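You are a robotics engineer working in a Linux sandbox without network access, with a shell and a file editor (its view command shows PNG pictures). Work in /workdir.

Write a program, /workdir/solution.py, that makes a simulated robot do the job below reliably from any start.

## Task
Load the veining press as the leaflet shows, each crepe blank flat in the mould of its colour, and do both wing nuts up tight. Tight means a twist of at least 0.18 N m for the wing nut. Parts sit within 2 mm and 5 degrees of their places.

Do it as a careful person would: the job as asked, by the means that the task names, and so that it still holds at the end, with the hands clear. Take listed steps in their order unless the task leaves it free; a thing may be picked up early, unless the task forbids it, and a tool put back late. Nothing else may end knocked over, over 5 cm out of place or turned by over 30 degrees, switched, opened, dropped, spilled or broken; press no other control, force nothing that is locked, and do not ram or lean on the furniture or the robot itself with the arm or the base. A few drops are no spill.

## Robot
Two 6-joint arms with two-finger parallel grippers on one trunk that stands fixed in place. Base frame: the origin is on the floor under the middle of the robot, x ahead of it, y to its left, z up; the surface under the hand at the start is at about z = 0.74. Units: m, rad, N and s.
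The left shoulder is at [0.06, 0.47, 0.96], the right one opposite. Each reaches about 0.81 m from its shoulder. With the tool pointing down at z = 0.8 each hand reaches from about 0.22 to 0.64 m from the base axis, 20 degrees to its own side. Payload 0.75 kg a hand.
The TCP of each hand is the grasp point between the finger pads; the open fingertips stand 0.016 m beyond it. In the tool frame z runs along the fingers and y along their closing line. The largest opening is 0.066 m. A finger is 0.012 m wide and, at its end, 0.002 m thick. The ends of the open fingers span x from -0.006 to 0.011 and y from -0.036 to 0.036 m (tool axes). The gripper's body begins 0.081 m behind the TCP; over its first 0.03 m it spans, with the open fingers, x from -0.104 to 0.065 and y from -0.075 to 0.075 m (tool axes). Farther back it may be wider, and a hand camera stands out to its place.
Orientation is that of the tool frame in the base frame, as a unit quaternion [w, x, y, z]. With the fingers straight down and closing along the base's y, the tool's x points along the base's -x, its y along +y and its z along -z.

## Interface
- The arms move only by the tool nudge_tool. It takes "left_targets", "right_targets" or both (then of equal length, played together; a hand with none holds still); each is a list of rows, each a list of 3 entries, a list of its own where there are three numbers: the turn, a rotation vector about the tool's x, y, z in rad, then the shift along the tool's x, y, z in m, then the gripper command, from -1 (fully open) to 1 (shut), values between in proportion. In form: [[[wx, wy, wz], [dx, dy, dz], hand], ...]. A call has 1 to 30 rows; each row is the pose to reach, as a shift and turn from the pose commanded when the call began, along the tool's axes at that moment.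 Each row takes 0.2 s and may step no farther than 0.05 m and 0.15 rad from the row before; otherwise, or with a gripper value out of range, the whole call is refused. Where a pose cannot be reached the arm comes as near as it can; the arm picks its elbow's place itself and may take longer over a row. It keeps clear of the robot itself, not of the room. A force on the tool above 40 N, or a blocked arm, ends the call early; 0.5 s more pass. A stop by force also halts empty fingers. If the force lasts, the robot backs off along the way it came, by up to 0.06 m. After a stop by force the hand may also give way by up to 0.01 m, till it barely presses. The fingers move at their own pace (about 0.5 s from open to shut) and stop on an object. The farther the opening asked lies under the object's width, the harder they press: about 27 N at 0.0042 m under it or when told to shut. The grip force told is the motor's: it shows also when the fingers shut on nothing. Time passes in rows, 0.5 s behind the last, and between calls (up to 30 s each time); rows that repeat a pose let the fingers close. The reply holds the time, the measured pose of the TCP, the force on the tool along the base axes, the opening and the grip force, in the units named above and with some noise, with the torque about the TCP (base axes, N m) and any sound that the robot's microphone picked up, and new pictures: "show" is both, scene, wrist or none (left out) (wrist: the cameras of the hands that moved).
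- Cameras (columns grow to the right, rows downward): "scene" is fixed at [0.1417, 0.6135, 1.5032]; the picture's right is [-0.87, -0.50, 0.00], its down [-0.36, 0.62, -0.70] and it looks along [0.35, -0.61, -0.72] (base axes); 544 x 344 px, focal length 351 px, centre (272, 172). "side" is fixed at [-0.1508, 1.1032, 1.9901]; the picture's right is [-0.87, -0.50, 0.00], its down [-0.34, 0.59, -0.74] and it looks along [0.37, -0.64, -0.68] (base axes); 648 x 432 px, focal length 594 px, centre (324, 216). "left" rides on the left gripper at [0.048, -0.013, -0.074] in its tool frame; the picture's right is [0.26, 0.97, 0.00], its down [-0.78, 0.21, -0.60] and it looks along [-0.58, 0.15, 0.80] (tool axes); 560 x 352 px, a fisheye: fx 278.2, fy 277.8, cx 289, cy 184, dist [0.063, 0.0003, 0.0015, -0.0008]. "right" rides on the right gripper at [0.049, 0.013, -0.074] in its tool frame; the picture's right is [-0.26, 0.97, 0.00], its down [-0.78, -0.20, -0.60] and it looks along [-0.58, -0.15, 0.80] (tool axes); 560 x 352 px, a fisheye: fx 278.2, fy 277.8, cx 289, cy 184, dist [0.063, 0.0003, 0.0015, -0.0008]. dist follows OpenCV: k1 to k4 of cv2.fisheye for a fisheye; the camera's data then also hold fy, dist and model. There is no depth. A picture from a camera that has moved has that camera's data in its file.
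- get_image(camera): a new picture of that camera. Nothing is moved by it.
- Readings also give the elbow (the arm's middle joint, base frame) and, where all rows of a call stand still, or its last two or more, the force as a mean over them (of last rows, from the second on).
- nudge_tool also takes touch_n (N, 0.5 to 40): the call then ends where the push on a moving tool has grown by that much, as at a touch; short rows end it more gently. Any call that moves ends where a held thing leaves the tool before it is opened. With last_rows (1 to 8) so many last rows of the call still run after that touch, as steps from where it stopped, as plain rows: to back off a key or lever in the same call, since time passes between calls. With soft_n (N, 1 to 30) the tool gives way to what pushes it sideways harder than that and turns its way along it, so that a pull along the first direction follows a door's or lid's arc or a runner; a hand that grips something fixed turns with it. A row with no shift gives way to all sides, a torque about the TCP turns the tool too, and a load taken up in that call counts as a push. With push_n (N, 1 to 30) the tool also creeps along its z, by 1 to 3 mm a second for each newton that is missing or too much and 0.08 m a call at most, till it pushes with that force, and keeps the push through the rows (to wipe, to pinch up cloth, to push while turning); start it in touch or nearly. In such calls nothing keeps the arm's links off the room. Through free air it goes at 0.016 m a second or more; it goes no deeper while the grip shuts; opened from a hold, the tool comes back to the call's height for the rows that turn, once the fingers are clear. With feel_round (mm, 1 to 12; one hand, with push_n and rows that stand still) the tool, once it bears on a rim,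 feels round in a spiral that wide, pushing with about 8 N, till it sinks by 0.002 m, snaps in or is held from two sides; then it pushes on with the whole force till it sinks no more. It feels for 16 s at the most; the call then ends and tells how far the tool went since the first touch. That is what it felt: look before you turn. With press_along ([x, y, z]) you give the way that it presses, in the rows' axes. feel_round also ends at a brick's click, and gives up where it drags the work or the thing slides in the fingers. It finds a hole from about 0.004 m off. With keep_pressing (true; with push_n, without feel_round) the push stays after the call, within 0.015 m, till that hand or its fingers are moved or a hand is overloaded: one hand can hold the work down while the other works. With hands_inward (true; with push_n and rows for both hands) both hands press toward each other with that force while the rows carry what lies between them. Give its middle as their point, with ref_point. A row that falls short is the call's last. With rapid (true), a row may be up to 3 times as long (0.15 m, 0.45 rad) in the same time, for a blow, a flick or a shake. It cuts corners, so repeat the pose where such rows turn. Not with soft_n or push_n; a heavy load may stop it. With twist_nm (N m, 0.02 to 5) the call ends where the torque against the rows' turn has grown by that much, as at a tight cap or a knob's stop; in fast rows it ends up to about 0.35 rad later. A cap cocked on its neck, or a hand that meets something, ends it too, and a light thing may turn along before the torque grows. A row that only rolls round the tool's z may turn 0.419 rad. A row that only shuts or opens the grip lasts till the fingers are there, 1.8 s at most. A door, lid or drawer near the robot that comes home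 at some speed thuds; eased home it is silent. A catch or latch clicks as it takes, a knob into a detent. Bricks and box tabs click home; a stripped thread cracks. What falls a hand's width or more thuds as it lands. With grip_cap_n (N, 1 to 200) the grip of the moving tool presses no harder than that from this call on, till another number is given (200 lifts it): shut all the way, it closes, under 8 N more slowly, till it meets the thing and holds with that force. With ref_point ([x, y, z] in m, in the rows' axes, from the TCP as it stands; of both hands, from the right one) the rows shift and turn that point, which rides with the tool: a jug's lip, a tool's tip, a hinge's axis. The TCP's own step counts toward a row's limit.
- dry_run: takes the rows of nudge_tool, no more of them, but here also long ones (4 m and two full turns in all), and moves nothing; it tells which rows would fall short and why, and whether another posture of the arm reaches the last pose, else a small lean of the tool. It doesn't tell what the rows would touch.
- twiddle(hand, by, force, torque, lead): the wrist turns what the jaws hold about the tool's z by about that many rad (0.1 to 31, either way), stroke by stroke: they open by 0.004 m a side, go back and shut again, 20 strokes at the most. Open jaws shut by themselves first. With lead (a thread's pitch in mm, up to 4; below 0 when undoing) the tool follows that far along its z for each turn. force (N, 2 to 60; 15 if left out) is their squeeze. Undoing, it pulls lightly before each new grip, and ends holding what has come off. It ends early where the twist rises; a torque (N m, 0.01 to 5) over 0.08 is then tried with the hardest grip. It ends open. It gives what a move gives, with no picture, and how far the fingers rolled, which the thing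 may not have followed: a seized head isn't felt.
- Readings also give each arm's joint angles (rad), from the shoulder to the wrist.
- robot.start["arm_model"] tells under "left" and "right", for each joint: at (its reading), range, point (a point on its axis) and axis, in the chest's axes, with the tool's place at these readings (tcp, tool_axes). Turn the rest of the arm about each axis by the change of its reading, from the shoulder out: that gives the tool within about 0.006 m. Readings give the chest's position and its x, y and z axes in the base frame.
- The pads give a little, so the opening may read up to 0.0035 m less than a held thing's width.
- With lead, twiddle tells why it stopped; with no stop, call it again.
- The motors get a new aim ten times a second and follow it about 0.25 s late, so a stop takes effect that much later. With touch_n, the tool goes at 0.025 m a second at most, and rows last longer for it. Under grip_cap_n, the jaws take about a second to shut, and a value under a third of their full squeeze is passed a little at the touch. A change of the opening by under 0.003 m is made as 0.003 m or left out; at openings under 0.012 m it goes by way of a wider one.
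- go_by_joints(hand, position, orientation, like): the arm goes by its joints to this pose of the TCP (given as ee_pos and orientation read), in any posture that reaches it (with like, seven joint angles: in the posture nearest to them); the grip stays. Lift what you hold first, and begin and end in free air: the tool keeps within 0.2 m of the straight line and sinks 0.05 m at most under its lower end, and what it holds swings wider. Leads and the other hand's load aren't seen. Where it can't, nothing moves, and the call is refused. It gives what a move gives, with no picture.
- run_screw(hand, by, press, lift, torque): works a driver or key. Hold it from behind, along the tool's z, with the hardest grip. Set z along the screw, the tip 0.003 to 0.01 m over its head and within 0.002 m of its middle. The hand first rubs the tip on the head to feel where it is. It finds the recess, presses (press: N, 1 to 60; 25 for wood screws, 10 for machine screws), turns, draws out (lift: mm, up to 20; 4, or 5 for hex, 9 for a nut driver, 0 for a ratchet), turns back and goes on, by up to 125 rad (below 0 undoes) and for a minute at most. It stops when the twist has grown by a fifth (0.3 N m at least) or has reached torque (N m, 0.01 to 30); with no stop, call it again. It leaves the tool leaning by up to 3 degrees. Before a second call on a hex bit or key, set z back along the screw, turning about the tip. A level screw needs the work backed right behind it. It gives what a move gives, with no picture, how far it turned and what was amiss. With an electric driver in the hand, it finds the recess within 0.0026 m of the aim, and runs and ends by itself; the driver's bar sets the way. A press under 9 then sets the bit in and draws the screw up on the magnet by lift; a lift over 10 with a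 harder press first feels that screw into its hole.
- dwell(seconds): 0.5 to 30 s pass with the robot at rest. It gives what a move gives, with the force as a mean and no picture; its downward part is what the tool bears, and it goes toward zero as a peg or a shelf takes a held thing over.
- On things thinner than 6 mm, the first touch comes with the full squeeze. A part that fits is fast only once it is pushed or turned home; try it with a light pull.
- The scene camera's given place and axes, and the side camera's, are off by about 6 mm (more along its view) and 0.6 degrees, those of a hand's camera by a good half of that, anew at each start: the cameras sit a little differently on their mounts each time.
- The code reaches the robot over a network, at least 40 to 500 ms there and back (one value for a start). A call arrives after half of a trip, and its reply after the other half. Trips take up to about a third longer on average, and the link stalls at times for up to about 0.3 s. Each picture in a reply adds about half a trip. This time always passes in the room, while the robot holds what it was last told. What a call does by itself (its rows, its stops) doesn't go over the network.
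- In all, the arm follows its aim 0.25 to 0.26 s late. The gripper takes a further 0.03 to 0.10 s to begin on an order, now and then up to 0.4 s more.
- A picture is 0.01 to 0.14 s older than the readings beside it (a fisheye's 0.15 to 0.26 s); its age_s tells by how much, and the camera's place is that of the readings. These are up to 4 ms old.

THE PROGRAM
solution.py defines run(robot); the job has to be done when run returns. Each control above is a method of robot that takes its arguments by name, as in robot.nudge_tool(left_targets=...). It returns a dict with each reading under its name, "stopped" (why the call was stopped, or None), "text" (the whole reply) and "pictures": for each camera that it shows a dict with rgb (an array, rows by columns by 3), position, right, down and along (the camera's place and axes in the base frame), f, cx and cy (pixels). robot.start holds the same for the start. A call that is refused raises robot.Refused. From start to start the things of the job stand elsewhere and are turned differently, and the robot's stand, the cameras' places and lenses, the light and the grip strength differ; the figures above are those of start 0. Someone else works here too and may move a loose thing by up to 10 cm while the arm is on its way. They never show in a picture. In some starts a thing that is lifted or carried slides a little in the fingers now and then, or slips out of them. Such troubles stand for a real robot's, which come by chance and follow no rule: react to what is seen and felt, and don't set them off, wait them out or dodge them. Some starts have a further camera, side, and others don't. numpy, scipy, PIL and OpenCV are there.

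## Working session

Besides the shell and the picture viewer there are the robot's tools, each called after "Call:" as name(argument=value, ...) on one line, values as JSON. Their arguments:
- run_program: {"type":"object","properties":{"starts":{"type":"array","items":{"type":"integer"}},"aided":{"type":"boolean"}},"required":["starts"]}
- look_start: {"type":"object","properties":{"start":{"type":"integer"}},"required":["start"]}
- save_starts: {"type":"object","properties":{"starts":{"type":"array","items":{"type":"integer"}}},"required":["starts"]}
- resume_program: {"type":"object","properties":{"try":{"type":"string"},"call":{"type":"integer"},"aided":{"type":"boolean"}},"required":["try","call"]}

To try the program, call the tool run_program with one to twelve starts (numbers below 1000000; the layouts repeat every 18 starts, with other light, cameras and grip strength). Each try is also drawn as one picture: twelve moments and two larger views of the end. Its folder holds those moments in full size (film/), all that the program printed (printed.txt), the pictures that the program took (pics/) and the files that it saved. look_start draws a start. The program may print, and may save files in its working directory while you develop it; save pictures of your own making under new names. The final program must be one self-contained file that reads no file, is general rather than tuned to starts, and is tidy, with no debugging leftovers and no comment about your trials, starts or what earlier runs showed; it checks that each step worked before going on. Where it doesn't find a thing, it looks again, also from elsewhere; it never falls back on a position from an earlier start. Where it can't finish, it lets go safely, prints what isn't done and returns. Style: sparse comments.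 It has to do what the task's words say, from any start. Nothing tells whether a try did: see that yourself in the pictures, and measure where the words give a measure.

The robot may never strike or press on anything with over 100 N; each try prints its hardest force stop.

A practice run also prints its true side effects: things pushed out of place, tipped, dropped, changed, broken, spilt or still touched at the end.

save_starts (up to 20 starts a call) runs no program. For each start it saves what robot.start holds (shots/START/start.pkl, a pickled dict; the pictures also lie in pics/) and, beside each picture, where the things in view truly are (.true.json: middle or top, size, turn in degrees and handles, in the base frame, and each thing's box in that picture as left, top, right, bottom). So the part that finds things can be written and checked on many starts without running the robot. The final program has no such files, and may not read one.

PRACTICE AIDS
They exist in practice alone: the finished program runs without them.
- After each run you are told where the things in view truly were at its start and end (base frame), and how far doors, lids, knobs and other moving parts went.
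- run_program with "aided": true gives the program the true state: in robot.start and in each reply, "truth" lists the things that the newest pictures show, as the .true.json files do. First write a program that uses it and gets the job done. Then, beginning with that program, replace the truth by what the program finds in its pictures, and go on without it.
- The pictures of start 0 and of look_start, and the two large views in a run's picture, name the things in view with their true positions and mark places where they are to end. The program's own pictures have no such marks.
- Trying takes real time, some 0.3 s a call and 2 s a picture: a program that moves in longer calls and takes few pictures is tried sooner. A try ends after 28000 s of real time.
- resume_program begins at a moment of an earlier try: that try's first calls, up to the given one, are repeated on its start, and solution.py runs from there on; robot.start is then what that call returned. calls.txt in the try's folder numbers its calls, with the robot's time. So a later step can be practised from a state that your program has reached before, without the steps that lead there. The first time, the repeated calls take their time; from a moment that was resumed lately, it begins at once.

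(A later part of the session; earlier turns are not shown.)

```bash
cd /workdir && cat src/p3* src/p4*
```

```text
# ---------------------------------------------------------------- pictures

# Redness and yellowness beyond the table's, from log ratios of the channels: lowest and highest of each.
COLOURS = {
    "green": ((-1.0, -0.38), (-0.15, 0.7)),
    "pink": ((0.12, 0.6), (-0.75, -0.22)),
    "blue": ((-0.6, -0.2), (-0.8, -0.3)),
    "lime": ((-3.0, -0.7), (0.9, 6.0)),
    "magenta": ((0.8, 5.0), (-2.5, -0.45)),
    "orange": ((0.02, 0.17), (-0.12, 0.45)),
    "pale": ((-0.1, -0.022), (-0.17, 0.07)),
    "steel": ((-0.2, 0.05), (-0.55, -0.17)),
    "brass": ((-0.8, 0.2), (0.36, 6.0)),
    "gleam": ((-0.4, -0.11), (-0.12, 0.6)),
}
SHINY, COMMON = ("steel", "brass"), ("steel", "orange", "pale")


def sample(image, pixels):
    shape, row = pixels.shape[:-1], pixels.reshape(-1, 2).astype(np.float32)
    grid = np.pad(row, ((0, -len(row) % 512), (0, 0))).reshape(-1, 512, 2)
    values = cv2.remap(image, grid[..., 0], grid[..., 1], cv2.INTER_LINEAR, borderMode=cv2.BORDER_CONSTANT)
    return values.reshape((-1,) + image.shape[2:])[:len(row)].reshape(shape + image.shape[2:])


def camera_of(picture):
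    u, _, v = np.linalg.svd(np.array([picture["right"], picture["down"], picture["along"]], float).T)
    return frame(picture["position"], u @ v)


class View:
    """A picture from a hand camera. Its place follows the arm's calibration."""

    def __init__(self, picture, arm):
        self.arm, self.q = arm, arm.q.copy()
        self.focal = np.array([picture["f"], picture.get("fy", picture["f"])])
        self.centre = np.array([picture["cx"], picture["cy"]], float)
        self.bend = np.array(picture["dist"], float)
        rgb = np.asarray(picture["rgb"], np.float32)
        logs = np.log(cv2.GaussianBlur(rgb, (0, 0), 1.0) + 4)
        tones = np.dstack([logs[..., 0] - logs[..., 1], logs[..., 1] - logs[..., 2], logs.max(2)])
        if arm.table_tones is None:
            wood = (tones[..., 2] > 4.2) & (tones[..., 0] > 0.04) & (tones[..., 1] > 0.15)
            arm.table_tones = np.median(tones[wood], 0)
        self.tones = tones - arm.table_tones
        self.tones[..., 0] -= 0.3 * self.tones[..., 1]
        self.clear, self.glaring = self.not_fingers(), rgb[..., :2].min(2) > 235
        red_green, green_blue, brightness = arm.table_tones
        white = np.exp(brightness - np.cumsum([0, red_green - 0.17, green_blue - 0.32]))
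        self.image = cv2.GaussianBlur(rgb, (0, 0), 0.7) / white.astype(np.float32)
        self.tints = 2 * (self.image - self.image.mean(2, keepdims=True))

    def not_fingers(self):
        dark = (self.tones[..., 2] < -0.85).astype(np.uint8)
        _, labels = cv2.connectedComponents(dark)
        thick = cv2.erode((self.tones[..., 2] < -1.2).astype(np.uint8), np.ones((19, 19), np.uint8)) > 0
        fingers = np.isin(labels, np.unique(labels[thick])) & (dark > 0)
        clear = cv2.erode(1 - fingers.astype(np.float32), np.ones((7, 7), np.uint8))
        clear[:3], clear[-3:], clear[:, :3], clear[:, -3:] = 0, 0, 0, 0
        return clear

    def hand(self, errors=None):
        return self.arm.placed(self.q, errors)

    def place(self, errors=None):
        errors = self.arm.errors if errors is None else errors
        return self.hand(errors) @ self.arm.seat @ twist(errors[CAMERA])

    def pixels(self, local, errors=None):
        """Where points, given in the camera's frame, lie in the picture."""
        lens = (self.arm.errors if errors is None else errors)[LENS]
        radius = np.maximum(np.hypot(local[..., 0], local[..., 1]), 1e-9)
        angle = np.minimum(np.arctan2(radius, local[..., 2]), 1.5)
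        bent = angle * np.polyval(np.r_[self.bend[::-1], 1], angle ** 2)
        return self.centre + lens[:2] + self.focal * (1 + lens[2]) * local[..., :2] * (bent / radius)[..., None]

    def project(self, points):
        return self.pixels(apply(inverse(self.place()), points))

    def sight(self, pixel):
        """The direction in which a pixel looks."""
        lens = self.arm.errors[LENS]
        flat_offset = (pixel - self.centre - lens[:2]) / (self.focal * (1 + lens[2])) + 1e-9
        angle = bent = np.linalg.norm(flat_offset)
        for _ in range(6):
            angle = bent / np.polyval(np.r_[self.bend[::-1], 1], angle ** 2)
        return self.place()[:3, :3] @ np.r_[np.sin(angle) * flat_offset / bent, np.cos(angle)]

    def sees(self, points):
        return sample(self.clear, self.project(points)) > 0.99

    def paint(self, points, clear):
        """Marks the part of the picture that some points span as in sight or as hidden."""
        hull = cv2.convexHull(np.round(self.project(points)).astype(np.int32))
        cv2.fillConvexPoly(self.clear, hull, clear)
        cv2.polylines(self.clear, [hull], True, clear, 9)

    def likeness(self, colour):
        """From 0 to 1 for each pixel."""
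        result = np.clip((self.tones[..., 2] + 1.3) / 0.3, 0, 1)
        for channel, (low, high) in enumerate(COLOURS[colour]):
            value, blur = self.tones[..., channel], 0.1 * min(high - low, 1.5)
            result = result * np.clip(np.minimum(value - low, high - value) / (2 * blur) + 0.5, 0, 1)
        return result.astype(np.float32)

    def edges_near(self, edges, pose, reach, image):
        """Finds the picture's edge across each edge point: pixels, normals, and which were seen and found."""
        relative = inverse(self.place()) @ pose
        at = self.pixels(apply(relative, edges[:, :3]))
        along = unit(self.pixels(apply(relative, edges[:, :3] + 1e-4 * edges[:, 3:])) - at + 1e-9)
        across = along[:, ::-1] * [1, -1]
        steps = np.arange(-reach - 1, reach + 1.01, 0.5)
        profile = sum(sample(image, (at + k * along)[:, None] + steps[:, None] * across[:, None]) for k in (-1, 0, 1))
        slope = np.linalg.norm(profile[:, 2:] - profile[:, :-2], axis=2) / 3
        steps, rows = steps[1:-1], np.arange(len(at))
        peak = np.pad((slope[:, 1:-1] >= slope[:, :-2]) & (slope[:, 1:-1] >= slope[:, 2:]), ((0, 0), (1, 1)))
        best = np.argmax((peak * slope * np.exp(-0.5 * (steps / reach) ** 2))[:, 1:-1], 1) + 1
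        before, top, after = (slope[rows, best + k] for k in (-1, 0, 1))
        offset = steps[best] + 0.25 * np.clip((before - after) / np.minimum(before - 2 * top + after, -1e-6), -2, 2)
        found = at + offset[:, None] * across
        seen = (sample(self.clear, at) > 0.99) & (sample(self.clear, found) > 0.99)
        return found, across, seen, seen & peak[rows, best] & (top > 0.02)


# ---------------------------------------------------------------- shapes

STUD_SPACING, STUD_RADIUS, STUD_TIP, STUD_HEIGHT = 0.132, 0.0039, 0.0031, 0.096
BASE, PLATE, POCKET = 0.022, 0.014, 0.004
STUDS = np.array([[STUD_SPACING / 2, 0, 0], [-STUD_SPACING / 2, 0, 0]])


def rim(corners, z, step=0.003):
    """Points and tangents along a closed outline."""
    parts = []
    for start, end in zip(corners, np.roll(corners, -1, 0)):
        count = max(int(np.linalg.norm(end - start) / step), 1)
        points = start + (end - start) * ((np.arange(count) + 0.5) / count)[:, None]
        parts.append(np.c_[points, np.full(count, z), np.tile(unit(end - start), (count, 1)), np.zeros(count)])
    return np.vstack(parts)


def rectangle(length, width):
    return np.array([[1, 1], [-1, 1], [-1, -1], [1, -1]]) * [length / 2, width / 2]


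def circle(radius, x=0.0, count=24):
    angles = np.arange(count) * 2 * np.pi / count
    return np.c_[x + radius * np.cos(angles), radius * np.sin(angles)]


def leaf(length, width):
    """A blank's outline. It lies a little behind the middle of the wire."""
    x = np.linspace(-1, 1, 15)[:-1]
    half = np.c_[x * length / 2, (x ** 2 - 1) * width / 2]
    return np.vstack([half, -half]) - [0.0009, 0]


class Shape:
    """A flat-topped thing. Its frame lies in the middle of its underside, with x along it."""

    def __init__(self, name, colour, outline, height, marks=(), period=np.pi):
        self.name, self.colour, self.outline, self.height, self.period = name, colour, outline, height, period
        self.length, self.width = np.ptp(outline, axis=0)
        self.rims = np.vstack([rim(corners, height) for corners in (outline, *marks)])
        grid = np.mgrid[-1:1:25j, -1:1:9j].reshape(2, -1).T * [self.length / 2, self.width / 2] * 0.85
        inside = [cv2.pointPolygonTest((1e3 * outline).astype(np.float32), tuple(1.1e3 * p), False) > 0 for p in grid]
        self.face = np.c_[grid[inside], np.full(sum(inside), height)]
        self.hull = np.vstack([rim(outline, z, 0.01)[:, :3] for z in (0, height)])
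        self.lumps, self.holes = [self.hull], np.array([np.r_[mark.mean(0), 0] for mark in marks])
        self.middle, self.probes = height / 2 * Z, rim(outline, height / 2, self.length / 16)[:, :3]

    def edges(self, eye):
        return self.rims

    def contour(self, eye):
        """Points on the silhouette as seen from a point."""
        edges = rim(self.outline, 0, self.length / 16)
        far = (np.cross(edges[:, 3:], Z) * (edges[:, :3] - eye)).sum(1) > 0
        return edges[:, :3] + np.outer(far == (eye[2] > 0), self.height * Z)


class Studs:
    """The steel parts of the press's studs over a stack, and the washers on them if there are any."""
    name, colour, period = "studs", "steel", np.pi

    def __init__(self, stack, feet=STUDS, washers=False):
        self.feet, self.stack, self.washers = feet, stack, washers
        self.heights = np.arange(max(stack + 0.005, 0.066), STUD_HEIGHT - 0.003, 0.0007)[:, None]

    def edges(self, eye):
        parts = []
        for stud in self.feet:
            sight = (eye - stud) * [1, 1, 0]
            angle = np.arccos(min(STUD_RADIUS / np.linalg.norm(sight), 1))
            for side in (1, -1):
                foot = stud + STUD_RADIUS * turn(side * angle * Z) @ unit(sight)
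                parts.append(np.c_[foot + self.heights * Z, np.tile(Z, (len(self.heights), 1))])
            top = rim(circle(STUD_TIP, stud[0], 32), STUD_HEIGHT)
            parts.append(top[unit(top[:, :2] - stud[:2]) @ unit(sight[:2]) < (0.6 if self.washers else -0.4)])
            if self.washers:
                parts.append(rim(circle(0.012, stud[0], 32), self.stack + 0.003))
        return np.vstack(parts)


HOLES = [circle(0.0045, x) for x in STUDS[:, 0]]
LEAF_MOULD = Shape("leaf mould", "green", rectangle(0.16, 0.05), PLATE, HOLES)
PETAL_MOULD = Shape("petal mould", "pink", rectangle(0.16, 0.05), PLATE, HOLES)
COVER_MOULD = Shape("cover mould", "blue", rectangle(0.16, 0.05), PLATE, HOLES)
PRESSURE_PLATE = Shape("pressure plate", "orange", rectangle(0.176, 0.052), PLATE, HOLES)
MOULDS = [PETAL_MOULD, LEAF_MOULD, COVER_MOULD]
LEAF_BLANK = Shape("leaf blank", "lime", leaf(0.084, 0.03), 0.0018)
PETAL_BLANK = Shape("petal blank", "magenta", leaf(0.084, 0.03), 0.0018)
WASHERS = [Shape("washer", "steel", circle(0.012, count=40), 0.003, [circle(0.0044)], period=0) for _ in STUDS]
BOARD = Shape("blank board", "pale", rectangle(0.21, 0.27), 0.018)
PRESS = Shape("press base", "orange", rectangle(0.198, 0.088), BASE - 0.0013)

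# Stands and pegs on the blank board: x, y, length, width, top.
BOARD_FITTINGS = ([(x, y, size, size, 0.031) for x in (0.06, -0.06) for y, size in ((-0.1, 0.018), (-0.035, 0.007))]
                  + [(0, y, 0.062, 0.013, 0.026) for y in (0.035, 0.1)])
STANDS = np.array([[0, 0.1, 0.026], [0, 0.035, 0.026], [-0.06, -0.1, 0.026], [0.06, -0.1, 0.026]])
PEGS = np.array([[0.06, -0.035, 0.021], [-0.06, -0.035, 0.021]])
RACK_PARTS = [(0, 0, 0.2, 0.31, 0.018), (0.03, 0, 0.008, 0.3, 0.026), (-0.03, 0, 0.008, 0.3, 0.026)]


# ---------------------------------------------------------------- finding and measuring

def least_squares(misses, start, spread, scale, rounds=3, prior=None):
    """Robust Gauss-Newton; spread tells how far each unknown may be from its prior."""
    x = np.array(start, float)
    prior = x.copy() if prior is None else prior
    for _ in range(rounds):
        miss = misses(x)
        slopes = np.stack([(misses(x + 1e-3 * step) - miss) / 1e-3 for step in np.diag(spread)], 1)
        weights = 1 / (scale ** 2 + miss ** 2) / 4
        normal = slopes.T @ (slopes * weights[:, None]) + np.eye(len(x))
        x -= spread * np.linalg.solve(normal, slopes.T @ (weights * miss) + (x - prior) / spread)
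    return x


class Sighting:
    """The edges of one shape as found in one view."""

    def __init__(self, shape, pose, view, reach):
        self.shape, self.view = shape, view
        edges = shape.edges(apply(inverse(pose), view.place()[:3, 3]))
        image = view.tints if isinstance(shape, Studs) and not shape.washers else view.image
        found, across, seen, good = view.edges_near(edges, pose, reach, image)
        self.points, self.found, self.across = edges[good, :3], found[good], across[good]
        self.seen, self.total = seen.sum(), len(edges)

    def misses(self, relative, errors=None):
        return ((self.view.pixels(apply(relative, self.points), errors) - self.found) * self.across).sum(1)


LEVEL = np.array([0.02, 0.02, 1e-5, 1e-5, 1e-5, 0.2])
NEARLY_LEVEL = np.array([0.02, 0.02, 0.002, 0.015, 0.015, 0.2])
FREE = np.array([0.02, 0.02, 0.02, 0.1, 0.1, 0.2])
TUMBLED = np.repeat([0.005, 0.2], 3)
IN_HAND = np.array([0.01, 0.005, 0.005, 0.05, 0.1, 0.05])


def fit(shape, pose, views, spread=LEVEL, reaches=(10, 6, 3, 2, 1.5), axes=np.eye(3)):
    """Moves the pose till the shape's edges lie on those in the views. The spread is along the axes.

    Returns it with the share of the edges in sight that match, and the share in sight.
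    """
    x = np.zeros(6)
    eyes = [inverse(view.place()) for view in views]
    for reach in reaches:
        sightings = [Sighting(shape, nudged(pose, x, axes), view, reach) for view in views]

        def misses(change):
            now = nudged(pose, change, axes)
            return np.concatenate([s.misses(eye @ now) for s, eye in zip(sightings, eyes)])

        x = least_squares(misses, x, spread, 0.15 * reach, 2, np.zeros(6))
    seen = sum(s.seen for s in sightings)
    return nudged(pose, x, axes), (abs(misses(x)) < 0.8).sum() / max(seen, 10), seen / sum(s.total for s in sightings)


def like(pose, other, shape):
    """The same pose of a symmetric thing, turned to be nearest to another."""
    angle = yaw_of(inverse(pose) @ other)
    return pose @ flat(0, 0, 0, angle - wrap(angle, shape.period) if shape.period else angle)


def coloured(shape, pose, view):
    """How much of the shape's top has its colour, as far as it is in sight."""
    points = apply(pose, shape.face)
    seen = view.sees(points)
    return sample(view.likeness(shape.colour), view.project(points))[seen].sum() / max(seen.sum(), 10)


def held_pose(shape, view, seat):
    """Where a held thing is, also if it has slid or tipped between the pads; None if it isn't seen there."""
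    best, middle, axes = (0, None), np.array([0, 0, FINGERTIP - 0.005]), view.hand()[:3, :3]
    if shape.colour in SHINY:
        gap = view.arm.opening / 2 - 0.003
        view.paint(apply(view.hand(), list(itertools.product((-0.025, 0.025), (-gap, gap), (0.005, 0.03)))), 1)
< truncated lines 300-386 >
...f bundle(arm, groups, scale):
    """Fits the arm's errors to groups [pose, sightings] of level things at rest."""
    size = len(ERROR_SPREAD)

    def level(k, x):
        dx, dy, dyaw = x[size + 3 * k:size + 3 * k + 3]
        return groups[k][0] @ flat(dx, dy, 0, dyaw)

    def misses(x):
        eyes = {view: inverse(view.place(x[:size])) for view in {s.view for _, group in groups for s in group}}
        return np.concatenate([s.misses(eyes[s.view] @ level(k, x), x[:size])
                               for k, (_, group) in enumerate(groups) for s in group])

    spread = np.r_[ERROR_SPREAD, [0.05, 0.05, 0.3] * len(groups)]
    start = np.r_[arm.errors, np.zeros(3 * len(groups))]
    x = least_squares(misses, start, spread, scale, 3, start * (spread < 1e-5))
    for k, pose in enumerate([level(k, x) for k in range(len(groups))]):
        groups[k][0] = pose
    arm.errors = x[:size]


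def calibrate(arm, views, things):
    """Calibrates from views of things, given as (shape, rough pose). Returns their poses; None if they disagree."""
    groups = []
    for shape, pose in things:
        found = [(view, detect(shape, view, pose[:3, 3], 0.07, NEARLY_LEVEL if arm.groups else FREE)) for view in views]
        group = [Sighting(shape, like(poses[0], pose, shape), view, 1.5) for view, poses in found if poses]
        groups.append([pose, group])
    if len({s.view for _, group in groups for s in group}) < 0.5 * len(views):
        return None
    before = arm.errors, [pose for pose, _ in arm.groups]
    for scale in (20, 4, 1):
        bundle(arm, arm.groups + groups, scale)
    for reach in (4, 2):
        for (shape, _), group in zip(things, groups):
            parts = [shape, Studs(BASE)] if shape is PRESS else [shape]
            group[1] = [Sighting(part, group[0], view, reach) for part in parts for view in views]
        bundle(arm, arm.groups + groups, 0.15 * reach)
    misses = np.concatenate([s.misses(inverse(s.view.place()) @ pose) for pose, group in groups for s in group])
    if (abs(misses) < 0.8).sum() < 0.6 * sum(s.seen for _, group in groups for s in group):
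        arm.errors = before[0]
        for group, pose in zip(arm.groups, before[1]):
            group[0] = pose
        return None
    arm.groups += groups
    for view in views:
        del view.tones, view.image, view.tints
    return [pose for pose, _ in groups]


# ---------------------------------------------------------------- wing nuts

HUB_RADIUS, HUB_HEIGHT, BORE_RADIUS, WING_THICKNESS = 0.008, 0.012, 0.004, 0.003
WING = np.array([[7, 3.2], [14.3, 6.3], [19.4, 14.7], [18.4, 21], [12.4, 21], [7, 11.3]]) * 1e-3


class Prism:
    """A convex outline drawn out from one height to another, placed by a pose."""

    def __init__(self, outline, low, high, pose):
        sides = unit(np.roll(outline, -1, 0) - outline)
        normals = np.r_[np.c_[sides[:, 1], -sides[:, 0], 0 * sides[:, 0]], [-Z, Z]]
        count = len(outline)
        self.limits = np.r_[(normals[:count, :2] * outline).sum(1), -low, high]
        edges, faces = [], []
        for k in range(count):
            last = (k - 1) % count
            for start, end, pair in ((np.r_[outline[last], low], np.r_[outline[k], low], (last, count)),
                                     (np.r_[outline[last], high], np.r_[outline[k], high], (last, count + 1)),
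                                     (np.r_[outline[k], low], np.r_[outline[k], high], (last, k))):
                steps = max(int(np.linalg.norm(end - start) / 0.001), 1)
                for part in (np.arange(steps) + 0.5) / steps:
                    edges.append(np.r_[apply(pose, start + part * (end - start)), pose[:3, :3] @ unit(end - start)])
                    faces.append(pair)
        self.edges, self.faces = np.array(edges), np.array(faces)
        self.normals = normals @ pose[:3, :3].T
        self.limits += self.normals @ pose[:3, 3]

    def silhouette(self, eye):
        facing = self.normals @ eye > self.limits
        return self.edges[facing[self.faces[:, 0]] != facing[self.faces[:, 1]]]

    def crossed(self, eye, points):
        """How far along the lines of sight they enter the prism, as a share of the way to the points; inf if not."""
        rates = (points - eye) @ self.normals.T + 1e-12
        shares = (self.limits + 0.0002 - self.normals @ eye) / rates
        enter, leave = np.where(rates < 0, shares, -np.inf).max(1), np.where(rates > 0, shares, np.inf).min(1)
        return np.where(enter < leave, enter, np.inf)


class Nut:
    """A wing nut. Its frame lies in the middle of its seat, with x along the wings."""
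    name, colour, period = "wing nut", "brass", np.pi
    length, width, height = 0.039, 2 * HUB_RADIUS, 0.021
    holes, middle = np.zeros((1, 3)), np.array([0, 0, 0.009])

    def __init__(self):
        wings = [flat(0, 0, 0, yaw) @ frame(axes=turn(np.pi / 2 * X)) for yaw in (0, np.pi)]
        self.parts = [Prism(circle(HUB_RADIUS, count=32), 0, HUB_HEIGHT, np.eye(4))]
        self.parts += [Prism(WING, -WING_THICKNESS / 2, WING_THICKNESS / 2, pose) for pose in wings]
        self.lumps = [part.edges[:, :3] for part in self.parts]
        self.hull = np.vstack([lump[::4] for lump in self.lumps])
        inner = [apply(pose, np.c_[WING.mean(0) + share * (WING - WING.mean(0)), np.zeros(6)])
                 for pose in wings for share in (0.4, 0.8)]
        rings = [np.c_[circle(0.0068, count=8), np.full(8, z)] for z in (0.001, HUB_HEIGHT - 0.001)]
        self.probes = np.vstack(inner + rings)

    def contour(self, eye):
        """Points that lie within the silhouette."""
        return self.hull

    def edges(self, eye):
        """The outline as seen from a point, and the rims of the hub's face."""
        found = []
        for part in self.parts:
            edges = part.silhouette(eye)
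            free = np.all([np.isinf(other.crossed(eye, edges[:, :3])) for other in self.parts if other is not part], 0)
            found.append(edges[free])
        if abs(unit(eye - self.middle)[2]) > 0.4:
            bore, outer = (rim(circle(r, count=32), HUB_HEIGHT * (eye[2] > 0)) for r in (BORE_RADIUS, HUB_RADIUS))
            rims = np.vstack([bore, outer[outer[:, :2] @ eye[:2] > 0]])
            found.append(rims[np.all([wing.crossed(eye, rims[:, :3]) > 1 for wing in self.parts[1:]], 0)])
        return np.vstack(found)


NUTS = [Nut() for _ in STUDS]
NUT = NUTS[0]


# ---------------------------------------------------------------- silhouettes

@functools.lru_cache(4)
def colouring(colour, view):
    """For each pixel, how likely it shows a thing of this colour. Brass also gleams."""
    gleam = view.likeness("gleam") * (view.tones[..., 2] > 0.05) if colour == "brass" else 0
    return np.maximum(view.likeness(colour), gleam)


def off_colour(shape, view):
    """For each pixel, how far it is from any that may show a shape's colour; for a flat one, from its outline."""
    colour = colouring(shape.colour, view)
    possible = (colour > 0.3) | (view.clear < 0.5) | view.glaring
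    outside = cv2.distanceTransform((~possible).astype(np.uint8), cv2.DIST_L2, 3)
    if shape in NUTS:
        return outside
    inside = cv2.morphologyEx((colour > 0.5).astype(np.uint8), cv2.MORPH_CLOSE, np.ones((7, 7), np.uint8))
    return outside - cv2.distanceTransform(inside, cv2.DIST_L2, 3)


def brassy(tones):
    return -0.31 < np.median(tones[:, 0]) < 0.02 and np.percentile(tones[:, 1], 80) > 0.55


def patches(shape, views, height):
    """Points about at a height where the views agree on a patch of a shape's colour and size, the most certain first."""
    rays, slack = [], 0.38 * shape.length
    for view in views:
        mask = ((colouring(shape.colour, view) > 0.6) & (view.clear > 0.5)).astype(np.uint8)
        mask = cv2.morphologyEx(mask, cv2.MORPH_OPEN, np.ones((3, 3), np.uint8))
        mask = cv2.morphologyEx(mask, cv2.MORPH_CLOSE, np.ones((7, 7), np.uint8))
        _, labels, stats, centres = cv2.connectedComponentsWithStats(mask)
        depth = cv2.distanceTransform(mask, cv2.DIST_L2, 3)
        for k in range(1, len(centres)):
            eye, sight = view.place()[:3, 3], view.sight(centres[k])
            scale, patch = (height - eye[2]) / min(sight[2], -0.3) / view.focal[0], labels == k
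            span, core, area = max(stats[k, 2:4]) * scale, depth[patch].max() * scale, stats[k, 4] * scale ** 2
            sized = span < 1.54 * shape.length and area > 1e-4
            if sight[2] < -0.3 and sized and (shape not in NUTS or core > 0.0035 and brassy(view.tones[patch])):
                rays.append((eye, sight))
    spots = []
    while rays:
        eyes, sights = np.array(rays).transpose(1, 0, 2)
        points = eyes + sights * ((height - eyes[:, 2]) / sights[:, 2])[:, None]
        gaps = np.linalg.norm(np.cross(points[:, None] - eyes, sights), axis=2)
        best = np.argmax(np.maximum(slack - gaps, 0).sum(1))
        near = gaps[best] < slack
        across = np.eye(3) - sights[near, :, None] * sights[near, None]
        pull = np.einsum("kij,kj->i", across, eyes[near]) + 0.05 * points[best]
        spot = np.linalg.solve(across.sum(0) + 0.05 * np.eye(3), pull)
        if near.sum() > max(0.5 * sum(view.sees(spot) for view in views), min(len(views) - 1, 1)) and spot[0] < 0.75:
            spots.append(spot)
        rays = [ray for ray, gap in zip(rays, gaps[best]) if gap > 1.5 * slack]
    return spots


def patches_near(shape, views, point, radius):
    gaps = [(np.linalg.norm(spot - point), spot) for spot in patches(shape, views, point[2])]
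    return cheapest_first((gap, spot) for gap, spot in gaps if gap < radius)


def overlap(shape, pose, view):
    """How well a shape's silhouette and its colour agree in a view."""
    coloured_part = (colouring(shape.colour, view) > 0.5) * view.clear
    drawn = np.zeros(coloured_part.shape, np.uint8)
    for lump in shape.lumps:
        corners = np.round(16 * view.project(apply(pose, lump))).astype(np.int32)
        cv2.fillConvexPoly(drawn, cv2.convexHull(corners), 1, shift=4)
    inner = cv2.erode(drawn, np.ones((3, 3), np.uint8)) * view.clear
    around = cv2.dilate(drawn, np.ones((21, 21), np.uint8)) - drawn
    agreed = (inner * np.maximum(coloured_part, view.glaring)).sum()
    return agreed / max(inner.sum() + (around * coloured_part).sum(), 100)


def merit_of(shape, pose, views):
    """From 0 to 1, how well a pose agrees with the edges and the colours in some views."""
    if pose is None or not views:
        return 0
    _, matched, seen = fit(shape, pose, views, np.full(6, 1e-6), (1.5,))
    return (matched + np.mean([overlap(shape, pose, view) for view in views])) / 2 * (seen > 0.4)


def best_pose(shape, views, guesses, freedom, count):
    """Fits those of some poses that lie best on the shape's colour. Returns the best fit's merit and pose."""
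    maps, eyes = [off_colour(shape, view) for view in views], [inverse(view.place()) for view in views]

    def strays(points):
        return np.concatenate([sample(m, v.pixels(apply(e, p))) for m, v, e, p in zip(maps, views, eyes, points)], -1)

    best, probes = (0, None), np.array([apply(guess, shape.probes) for guess in guesses])
    misfit = (np.minimum(abs(strays([probes] * len(views))), 10) ** 2).mean(1)
    for start in [guesses[k] for k in np.argsort(misfit)[:count]]:
        spread, axes = freedom(start)
        contours = [shape.contour(inverse(eye @ start)[:3, 3]) for eye in eyes]
        change = np.zeros(6)
        for scale in (2,) if shape in NUTS else (12, 5, 2):
            change = least_squares(lambda x: strays([apply(nudged(start, x, axes), points) for points in contours]),
                                   change, spread, scale, 6)
        for guess in (start, nudged(start, change, axes)):
            pose, matched, seen = fit(shape, guess, views, spread, (5, 3, 2, 1.5, 1.5), axes)
            merit = (matched + np.mean([overlap(shape, pose, view) for view in views])) / 2
            if merit > best[0] and seen > 0.5:
                best = merit, pose
    return best


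def leaning_pose(shape, views, spot):
    """The merit and the pose of a flat thing that several views show about at a point, however it is tipped."""
    tips = itertools.product(np.arange(24) * np.pi / 24, np.arange(-0.6, 0.7, 0.2), np.arange(-1.4, 1.5, 0.2))
    guesses = [frame(spot, turn(yaw * Z) @ turn(pitch * Y) @ turn(roll * X)) @ frame(-shape.middle)
               for yaw, pitch, roll in tips]
    return best_pose(shape, views, guesses, lambda _: (FREE * [1, 1, 1, 3, 3, 1.5], np.eye(3)), 30)


def upright_nut(views, rough):
    """The pose of an upright nut within 2 cm of a rough one, and about as high; None if there is none."""
    steps = np.linspace(-0.02, 0.02, 15)
    guesses = [rough @ flat(x, y, 0, yaw) for x, y, yaw in itertools.product(steps, steps, np.arange(16) * np.pi / 16)]
    merit, pose = best_pose(NUT, views, guesses, lambda _: (np.array([0.005, 0.005, 0.005, 1e-5, 1e-5, 0.2]), np.eye(3)), 10)
    return pose if merit > 0.55 else None


def nut_near(view, rough):
    """The pose of a nut that has at most slid a little from a rough one; None if there is none."""
    spread, axes = nut_freedom(rough)
    shifts = [(0, 0), *circle(0.002, count=6), *circle(0.0045, count=12)]
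    fits = [fit(NUT, shifted(rough, (x, y, 0)), [view], spread * [1, 1, 0.01, 1, 1, 1], (6, 4, 3, 2, 1.5), axes)
            for x, y in shifts]
    pose, matched, _ = max(fits, key=lambda result: result[1])
    return pose if matched > 0.45 and overlap(NUT, pose, view) > 0.3 else None


def nut_freedom(pose):
    """How a nut at rest may be off a pose: the spread and its axes."""
    lying = abs(pose[2, 2]) < 0.05
    axes = turn(np.arctan2(pose[1, 2], pose[0, 2]) * Z)
    return np.array([0.005, 0.005, 0.0003, 0.1 if lying else 1e-4, 1e-4, 0.2]), axes


RESTING = [np.eye(3), turn(2.13 * X)] + [turn(np.pi / 2 * X) @ turn(roll * Z) for roll in (-0.32, 0, 0.32)]


def nut_pose(views, spot, floors):
    """The pose of the nut that several views show about at a point, over one of some floors; None if there is none."""
    sight = sum(unit(view.place()[:3, 3] - spot) for view in views)

    def at(height, axes):
        return frame(spot + sight * (height - spot[2]) / sight[2] - axes @ NUT.middle, axes)

    resting = [at(floor - ((NUT.hull - NUT.middle) @ axes[2]).min(), turn(yaw * Z) @ axes)
               for floor in floors for axes in RESTING for yaw in np.arange(32) * np.pi / 16]
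    merit, pose = best_pose(NUT, views, resting, nut_freedom, 14)
    if merit < 0.82:
        tumbled = [at(spot[2], axes) for axes in Rotation.random(1500, random_state=0).as_matrix()]
        other_merit, other = best_pose(NUT, views, tumbled, lambda _: (TUMBLED, np.eye(3)), 14)
        if other_merit - 0.05 > merit:
            merit, pose = other_merit - 0.05, other
    return pose if merit > 0.62 else None
```

```bash
cd /workdir && for r in runs/07[0-3]_* runs/06[5-9]_*; do [ -f $r/dbg.txt ] && grep -B3 -A3 -E " drag (left|right)" $r/dbg.txt | grep -E "locate_press|locate_top| drag " | cut -c1-150 | sed "s|^|$(basename $r) |"; done | head -120
```

```text
070_start21  316 #129 locate_press left (500.2 -15.1 740.0 yaw 171.7 tilt 0.0 roll 0) moved [ 0.54 -0.06  0.05] strain 0.124
070_start21  337 #139 drag left -> (-149.3 187.4 0.4 yaw -20.3 tilt 0.2 roll -0)
070_start21  349 #145 locate_top left (318.6 4.6 740.0 yaw 158.6 tilt 0.0 roll 0) moved [3.87 7.77 7.25] strain 0.003
070_start21  467 #194 drag right -> (-62.5 -14.7 2.0 yaw 0.1 tilt 0.4 roll -0)
070_start21 2348 #1400 drag right -> (48.3 13.1 3.6 yaw -0.3 tilt 0.4 roll -0)
070_start22  379 #151 locate_press right (576.2 -24.8 740.0 yaw 40.8 tilt 0.0 roll 0) moved [ 0.01 -0.29  0.13] strain 0.198
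070_start22  404 #162 drag right -> (-191.8 248.3 -0.8 yaw -27.1 tilt 0.1 roll 0)
070_start22  415 #168 locate_top right (310.5 -47.5 740.0 yaw 2.3 tilt 0.0 roll -0) moved [  1.69 -12.62 -11.41] strain 0.015
070_start22  452 #173 locate_press left (311.1 -47.4 740.0 yaw 2.6 tilt 0.0 roll -0) moved [0.53 0.07 0.28] strain 0.015
070_start22  472 #183 drag left -> (66.0 189.6 -0.1 yaw -30.9 tilt 0.1 roll 0)
070_start22  482 #188 locate_top left (310.0 -6.2 740.0 yaw -24.1 tilt 0.0 roll 0) moved [2.14 4.29 4.11] strain -0.014
070_start22  612 #239 drag right -> (-39.4 -11.6 -5.8 yaw 0.1 tilt 0.7 roll 1)
070_start22 2168 #1114 drag right -> (31.9 9.8 4.0 yaw -0.2 tilt 0.8 roll -1)
070_start23  330 #132 locate_press left (491.7 -29.4 740.0 yaw 84.1 tilt 0.0 roll 0) moved [-0.02 -2.46  0.12] strain 0.120
070_start23  352 #141 drag left -> (-72.9 -328.1 -3.9 yaw 42.4 tilt 0.5 roll 0)
070_start23  493 #205 drag right -> (-55.1 -13.5 3.9 yaw -0.0 tilt 0.5 roll -0)
070_start23 2378 #1344 drag right -> (36.9 12.5 2.4 yaw 0.2 tilt 0.3 roll -0)
070_start24  313 #133 locate_press right (510.7 -55.5 740.0 yaw 14.0 tilt 0.0 roll 0) moved [-0.11 -0.01 -0.17] strain 0.132
070_start24  334 #144 drag right -> (-16.0 373.8 -2.4 yaw -43.1 tilt 0.4 roll 0)
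070_start24  348 #151 locate_top right (322.7 -0.0 740.0 yaw -19.3 tilt 0.0 roll -0) moved [ 4.87 11.12  9.83] strain 0.004
070_start24  476 #202 drag right -> (-55.7 -20.3 -5.3 yaw 0.1 tilt 0.5 roll 0)
070_start24 2120 #1185 drag right -> (55.3 17.9 -0.5 yaw -0.5 tilt 0.2 roll -0)
070_start27  326 #134 locate_press left (522.0 8.9 740.0 yaw 28.4 tilt 0.0 roll 0) moved [ 0.05  0.67 -0.2 ] strain 0.179
070_start27  348 #145 drag left -> (-58.3 347.6 -1.1 yaw -44.8 tilt 0.5 roll 0)
070_start27  357 #150 locate_top left (312.5 -14.7 740.0 yaw -14.7 tilt 0.0 roll 0) moved [-0.42  1.35  1.61] strain -0.009
070_start27  476 #203 drag right -> (-61.8 -13.0 7.8 yaw -0.2 tilt 0.8 roll -1)
070_start27 2211 #1257 drag right -> (41.1 13.6 0.3 yaw 0.2 tilt 0.1 roll -0)
070_start28  321 #135 locate_press left (607.3 75.0 740.0 yaw 65.5 tilt 0.0 roll -0) moved [ 0.19 -0.58 -0.4 ] strain 0.284
070_start28  346 #147 drag left -> (-191.3 320.5 2.0 yaw -41.8 tilt 0.3 roll -0)
070_start28  373 #160 locate_top left (401.6 -64.4 740.0 yaw -64.3 tilt 0.0 roll 0) moved [ 89.13 -31.99 -88.09] strain 0.074
070_start28  410 #165 locate_press right (401.5 -64.0 740.0 yaw -64.6 tilt 0.0 roll 0) moved [-0.04  0.44 -0.29] strain 0.074
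070_start28  434 #177 drag right -> (-35.8 -237.8 -0.2 yaw 42.3 tilt 0.1 roll 0)
070_start28  442 #182 locate_top right (296.9 -26.1 740.0 yaw -33.5 tilt 0.0 roll -0) moved [ -6.22 -11.13 -11.16] strain -0.010
070_start28  572 #235 drag right -> (-76.7 -39.3 -3.5 yaw 0.2 tilt 0.6 roll 0)
070_start28 2094 #1094 drag right -> (73.9 66.3 -4.2 yaw -0.5 tilt 0.4 roll 0)
070_start32  370 #142 locate_press right (562.7 -63.9 740.0 yaw 88.0 tilt 0.0 roll 0) moved [ 0.32 -0.66  0.3 ] strain 0.173
070_start32  394 #153 drag right -> (-158.9 -337.3 -3.6 yaw 40.5 tilt 0.4 roll 0)
070_start32  425 #166 locate_top right (400.2 -35.1 740.0 yaw -148.7 tilt 0.0 roll 0) moved [ 94.91 -13.67  82.79] strain 0.064
070_start32  460 #172 locate_press left (400.2 -36.7 740.0 yaw -148.8 tilt 0.0 roll -0) moved [-0.02 -1.63 -0.08] strain 0.063
070_start32  484 #183 drag left -> (46.5 288.1 0.6 yaw -45.6 tilt 0.8 roll -0)
070_start32  511 #194 locate_top left (309.0 -51.3 740.0 yaw -163.7 tilt 0.0 roll 0) moved [  0.92 -34.52  30.77] strain 0.018
070_start32  538 #199 locate_press left (309.4 -52.0 740.0 yaw -163.7 tilt 0.0 roll 0) moved [ 0.4  -0.73  0.01] strain 0.019
070_start32  562 #210 drag left -> (129.7 246.3 0.0 yaw -44.1 tilt 0.8 roll 0)
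070_start32  573 #215 locate_top left (309.3 -0.6 740.0 yaw 161.5 tilt 0.0 roll 0) moved [2.5  9.59 9.24] strain -0.004
070_start32  709 #272 drag right -> (-67.2 -9.3 8.9 yaw 0.1 tilt 0.9 roll -1)
070_start32 2714 #1392 drag right -> (52.1 2.3 -5.7 yaw 0.1 tilt 0.7 roll 0)
070_start33  365 #132 locate_press left (571.8 103.0 740.0 yaw 15.8 tilt 0.0 roll 0) moved [-0.32 -0.96  0.08] strain 0.275
070_start33  391 #143 drag left -> (-176.7 299.7 0.0 yaw -42.6 tilt 0.1 roll -0)
070_start33  403 #148 locate_top left (321.0 11.6 740.0 yaw -6.6 tilt 0.0 roll 0) moved [ 6.28 22.78 20.17] strain 0.026
070_start33  436 #152 locate_press left (321.1 11.3 740.0 yaw -6.8 tilt 0.0 roll 0) moved [ 0.11 -0.25 -0.21] strain 0.025
070_start33  458 #162 drag left -> (-10.0 62.9 3.1 yaw -16.4 tilt 0.7 roll -0)
070_start33  471 #167 locate_top left (307.4 -13.7 740.0 yaw -20.4 tilt 0.0 roll 0) moved [-1.18 -2.05  2.93] strain -0.017
070_start33  610 #215 drag right -> (-83.9 -39.6 -3.9 yaw -0.0 tilt 0.4 roll 0)
071_start33 2140 #35 drag right -> (6.8 21.6 -1.9 yaw -0.0 tilt 0.2 roll 0)
071_start33 2617 #273 drag right -> (81.8 16.0 -5.8 yaw 0.2 tilt 0.6 roll 0)
072_start18  344 #140 locate_press right (576.6 6.0 740.0 yaw 25.8 tilt 0.0 roll 0) moved [ 0.47  0.23 -0.33] strain 0.216
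072_start18  368 #152 drag right -> (-148.8 332.5 -0.4 yaw -38.0 tilt 0.1 roll 0)
072_start18  381 #158 locate_top right (309.7 -5.2 740.0 yaw -1.7 tilt 0.0 roll 0) moved [ 0.87 11.48 10.47] strain 0.010
072_start18  414 #163 locate_press left (309.7 -6.5 740.0 yaw -1.8 tilt 0.0 roll 0) moved [ 0.04 -1.34 -0.04] strain 0.009
072_start18  434 #173 drag left -> (42.5 126.4 -4.8 yaw -24.6 tilt 0.7 roll 1)
072_start18  445 #179 locate_top left (307.2 -19.9 740.0 yaw -10.4 tilt 0.0 roll 0) moved [ -6.36 -15.82  16.01] strain -0.011
072_start18  572 #231 drag right -> (-62.8 -18.5 2.4 yaw -0.0 tilt 0.3 roll -0)
072_start18 2116 #1028 drag right -> (10.6 34.8 3.8 yaw -0.3 tilt 0.8 roll 0)
072_start18 2687 #1382 drag right -> (39.9 3.1 2.0 yaw 0.0 tilt 0.5 roll -0)
072_start19  328 #133 locate_press left (533.9 102.9 740.0 yaw 169.0 tilt 0.0 roll -0) moved [-0.16 -2.17  0.16] strain 0.227
072_start19  350 #145 drag left -> (-214.3 71.2 -5.0 yaw -19.6 tilt 0.6 roll 1)
072_start19  360 #151 locate_top left (324.5 25.7 740.0 yaw -179.6 tilt 0.0 roll -0) moved [ 8.68 34.24 31.01] strain 0.046
072_start19  388 #156 locate_press left (324.3 25.5 740.0 yaw -179.6 tilt 0.0 roll -0) moved [-0.16 -0.19 -0.  ] strain 0.046
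072_start19  407 #164 drag left -> (4.7 120.9 1.4 yaw -27.6 tilt 0.3 roll -0)
072_start19  420 #169 locate_top left (315.6 24.0 740.0 yaw 179.4 tilt 0.0 roll 0) moved [ 7.47 30.12 26.7 ] strain 0.039
072_start19  445 #173 locate_press left (315.8 24.1 740.0 yaw 179.4 tilt 0.0 roll 0) moved [ 0.17  0.05 -0.03] strain 0.039
072_start19  465 #184 drag left -> (14.7 121.2 2.2 yaw -30.9 tilt 0.9 roll -0)
072_start19  487 #196 locate_top left (318.3 23.4 740.0 yaw 180.0 tilt 0.0 roll -0) moved [10.7  35.74 31.4 ] strain 0.040
072_start19  514 #202 locate_press left (318.2 22.7 740.0 yaw -179.9 tilt 0.0 roll -0) moved [-0.1  -0.68  0.15] strain 0.040
072_start19  537 #213 drag left -> (16.1 122.1 2.3 yaw -28.0 tilt 0.3 roll -0)
072_start19  546 #218 locate_top left (310.4 -10.8 740.0 yaw 155.8 tilt 0.0 roll 0) moved [-1.57 -3.05  3.75] strain -0.018
072_start19  664 #270 drag right -> (-80.6 -33.9 -1.3 yaw -0.0 tilt 0.2 roll 0)
072_start19 2595 #1429 drag right -> (73.0 41.8 1.8 yaw 0.0 tilt 0.3 roll -0)
072_start20  356 #145 locate_press right (496.5 -50.0 740.0 yaw 34.7 tilt 0.0 roll -0) moved [ 0.21 -0.38  0.07] strain 0.121
072_start20  377 #156 drag right -> (-10.5 358.8 -2.1 yaw -43.8 tilt 0.3 roll 0)
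072_start20  389 #161 locate_top right (308.1 -26.6 740.0 yaw -16.1 tilt 0.0 roll -0) moved [-1.94 -7.35 -6.94] strain -0.005
072_start20  514 #212 drag right -> (-44.9 -12.9 -4.7 yaw 0.1 tilt 0.8 roll 1)
072_start20 1377 #681 drag right -> (-0.5 34.2 7.7 yaw -0.1 tilt 0.9 roll -0)
072_start20 2150 #1151 drag right -> (41.3 -10.4 -5.0 yaw 0.3 tilt 0.8 roll 0)
072_start25  356 #138 locate_press right (587.8 40.3 740.0 yaw 128.1 tilt 0.0 roll -0) moved [2.83 2.32 3.42] strain 0.194
072_start25  363 #140 drag right TROUBLE the right arm does not reach
072_start25  402 #153 locate_top left (584.9 36.7 740.0 yaw 125.2 tilt 0.0 roll 0) moved [-2.88 -3.62 -2.9 ] strain 0.192
072_start25  413 #159 locate_press left (584.3 36.1 740.0 yaw 124.3 tilt 0.0 roll -0) moved [-3.51 -4.25 -3.81] strain 0.193
072_start25  438 #170 drag left -> (-244.1 -214.7 -0.8 yaw 16.5 tilt 0.2 roll 0)
072_start25  455 #177 locate_top left (318.7 16.2 740.0 yaw 169.4 tilt 0.0 roll -0) moved [15.11 29.32 28.52] strain 0.024
072_start25  482 #181 locate_press left (318.4 16.2 740.0 yaw 169.6 tilt 0.0 roll -0) moved [-0.23  0.02  0.19] strain 0.024
072_start25  501 #189 drag left -> (0.3 72.8 0.4 yaw -16.7 tilt 0.2 roll -0)
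072_start25  510 #194 locate_top left (317.1 15.3 740.0 yaw 170.6 tilt 0.0 roll 0) moved [ 5.92 20.42 17.71] strain 0.024
072_start25  542 #201 locate_press right (317.0 16.6 740.0 yaw 170.1 tilt 0.0 roll 0) moved [-0.09  1.34 -0.5 ] strain 0.024
072_start25  560 #209 drag right -> (9.3 90.8 -0.2 yaw -21.3 tilt 0.1 roll 0)
072_start25  574 #214 locate_top right (308.3 -13.6 740.0 yaw 151.9 tilt 0.0 roll -0) moved [-1.51 -3.24  3.14] strain -0.016
072_start25  704 #264 drag right -> (-61.2 -13.6 3.7 yaw 0.0 tilt 0.6 roll -1)
072_start25 3457 #1453 drag right -> (49.2 24.2 3.5 yaw -0.0 tilt 0.8 roll 0)
072_start26  373 #145 locate_press left (580.9 19.4 740.0 yaw -1.6 tilt 0.0 roll 0) moved [-0.13 -1.86  0.06] strain 0.213
072_start26  399 #156 drag left -> (-155.8 331.5 -1.4 yaw -38.0 tilt 0.3 roll 0)
072_start26  408 #161 locate_top left (319.4 3.3 740.0 yaw -23.0 tilt 0.0 roll -0) moved [ 9.32 15.81 16.6 ] strain 0.000
072_start26  534 #210 drag right -> (-43.8 -16.1 -2.2 yaw 0.3 tilt 0.2 roll 0)
072_start26 2469 #1283 drag right -> (39.3 17.8 1.7 yaw 0.0 tilt 0.3 roll 0)
072_start29  334 #140 locate_press right (531.0 -31.9 740.0 yaw 10.3 tilt 0.0 roll 0) moved [ 0.13 -0.67  0.08] strain 0.150
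072_start29  355 #150 drag right -> (-73.1 355.8 2.1 yaw -39.2 tilt 0.3 roll -0)
072_start29  371 #158 locate_top right (320.7 -7.5 740.0 yaw -29.4 tilt 0.0 roll -0) moved [ 0.43  0.44 -0.46] strain -0.015
072_start29  486 #208 drag right -> (-38.1 -8.8 -4.1 yaw -0.4 tilt 0.4 roll 0)
072_start29 2126 #1222 drag right -> (47.7 4.1 -9.2 yaw -0.0 tilt 0.9 roll 1)
072_start30  385 #140 locate_press right (603.4 -94.6 740.0 yaw 10.3 tilt 0.0 roll 0) moved [ 0.27 -0.3   0.14] strain 0.224
072_start30  414 #151 drag right -> (-150.4 365.8 -2.7 yaw -30.5 tilt 0.3 roll 0)
072_start30  427 #156 locate_top right (320.2 -12.4 740.0 yaw -15.0 tilt 0.0 roll -0) moved [0.99 6.45 5.26] strain -0.003
072_start30  572 #207 drag right -> (-54.2 -8.9 2.8 yaw -0.4 tilt 0.3 roll -0)
072_start30 2584 #1165 drag right -> (55.3 18.3 -1.5 yaw -0.1 tilt 0.4 roll 0)
072_start31  316 #134 locate_press left (547.9 11.6 740.0 yaw 15.5 tilt 0.0 roll 0) moved [-0.32  1.88 -0.37] strain 0.194
072_start31  338 #145 drag left -> (-115.4 329.1 -1.5 yaw -39.4 tilt 0.2 roll 0)
072_start31  351 #151 locate_top left (316.1 1.8 740.0 yaw -13.9 tilt 0.0 roll -0) moved [ 3.4  10.69  9.94] strain 0.007
072_start31  463 #202 drag right -> (-49.9 -12.5 0.9 yaw -0.1 tilt 0.4 roll -0)
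072_start31 2262 #1270 drag right -> (39.5 11.3 0.9 yaw 0.3 tilt 0.3 roll 0)
073_start25 1462 #31 locate_press right (307.1 -12.7 740.0 yaw 151.9 tilt 0.0 roll 0) moved [-1.36  2.57 -0.23] strain -0.018
073_start25 1484 #41 drag right -> (34.4 150.5 -0.7 yaw -34.6 tilt 0.2 roll 0)
```

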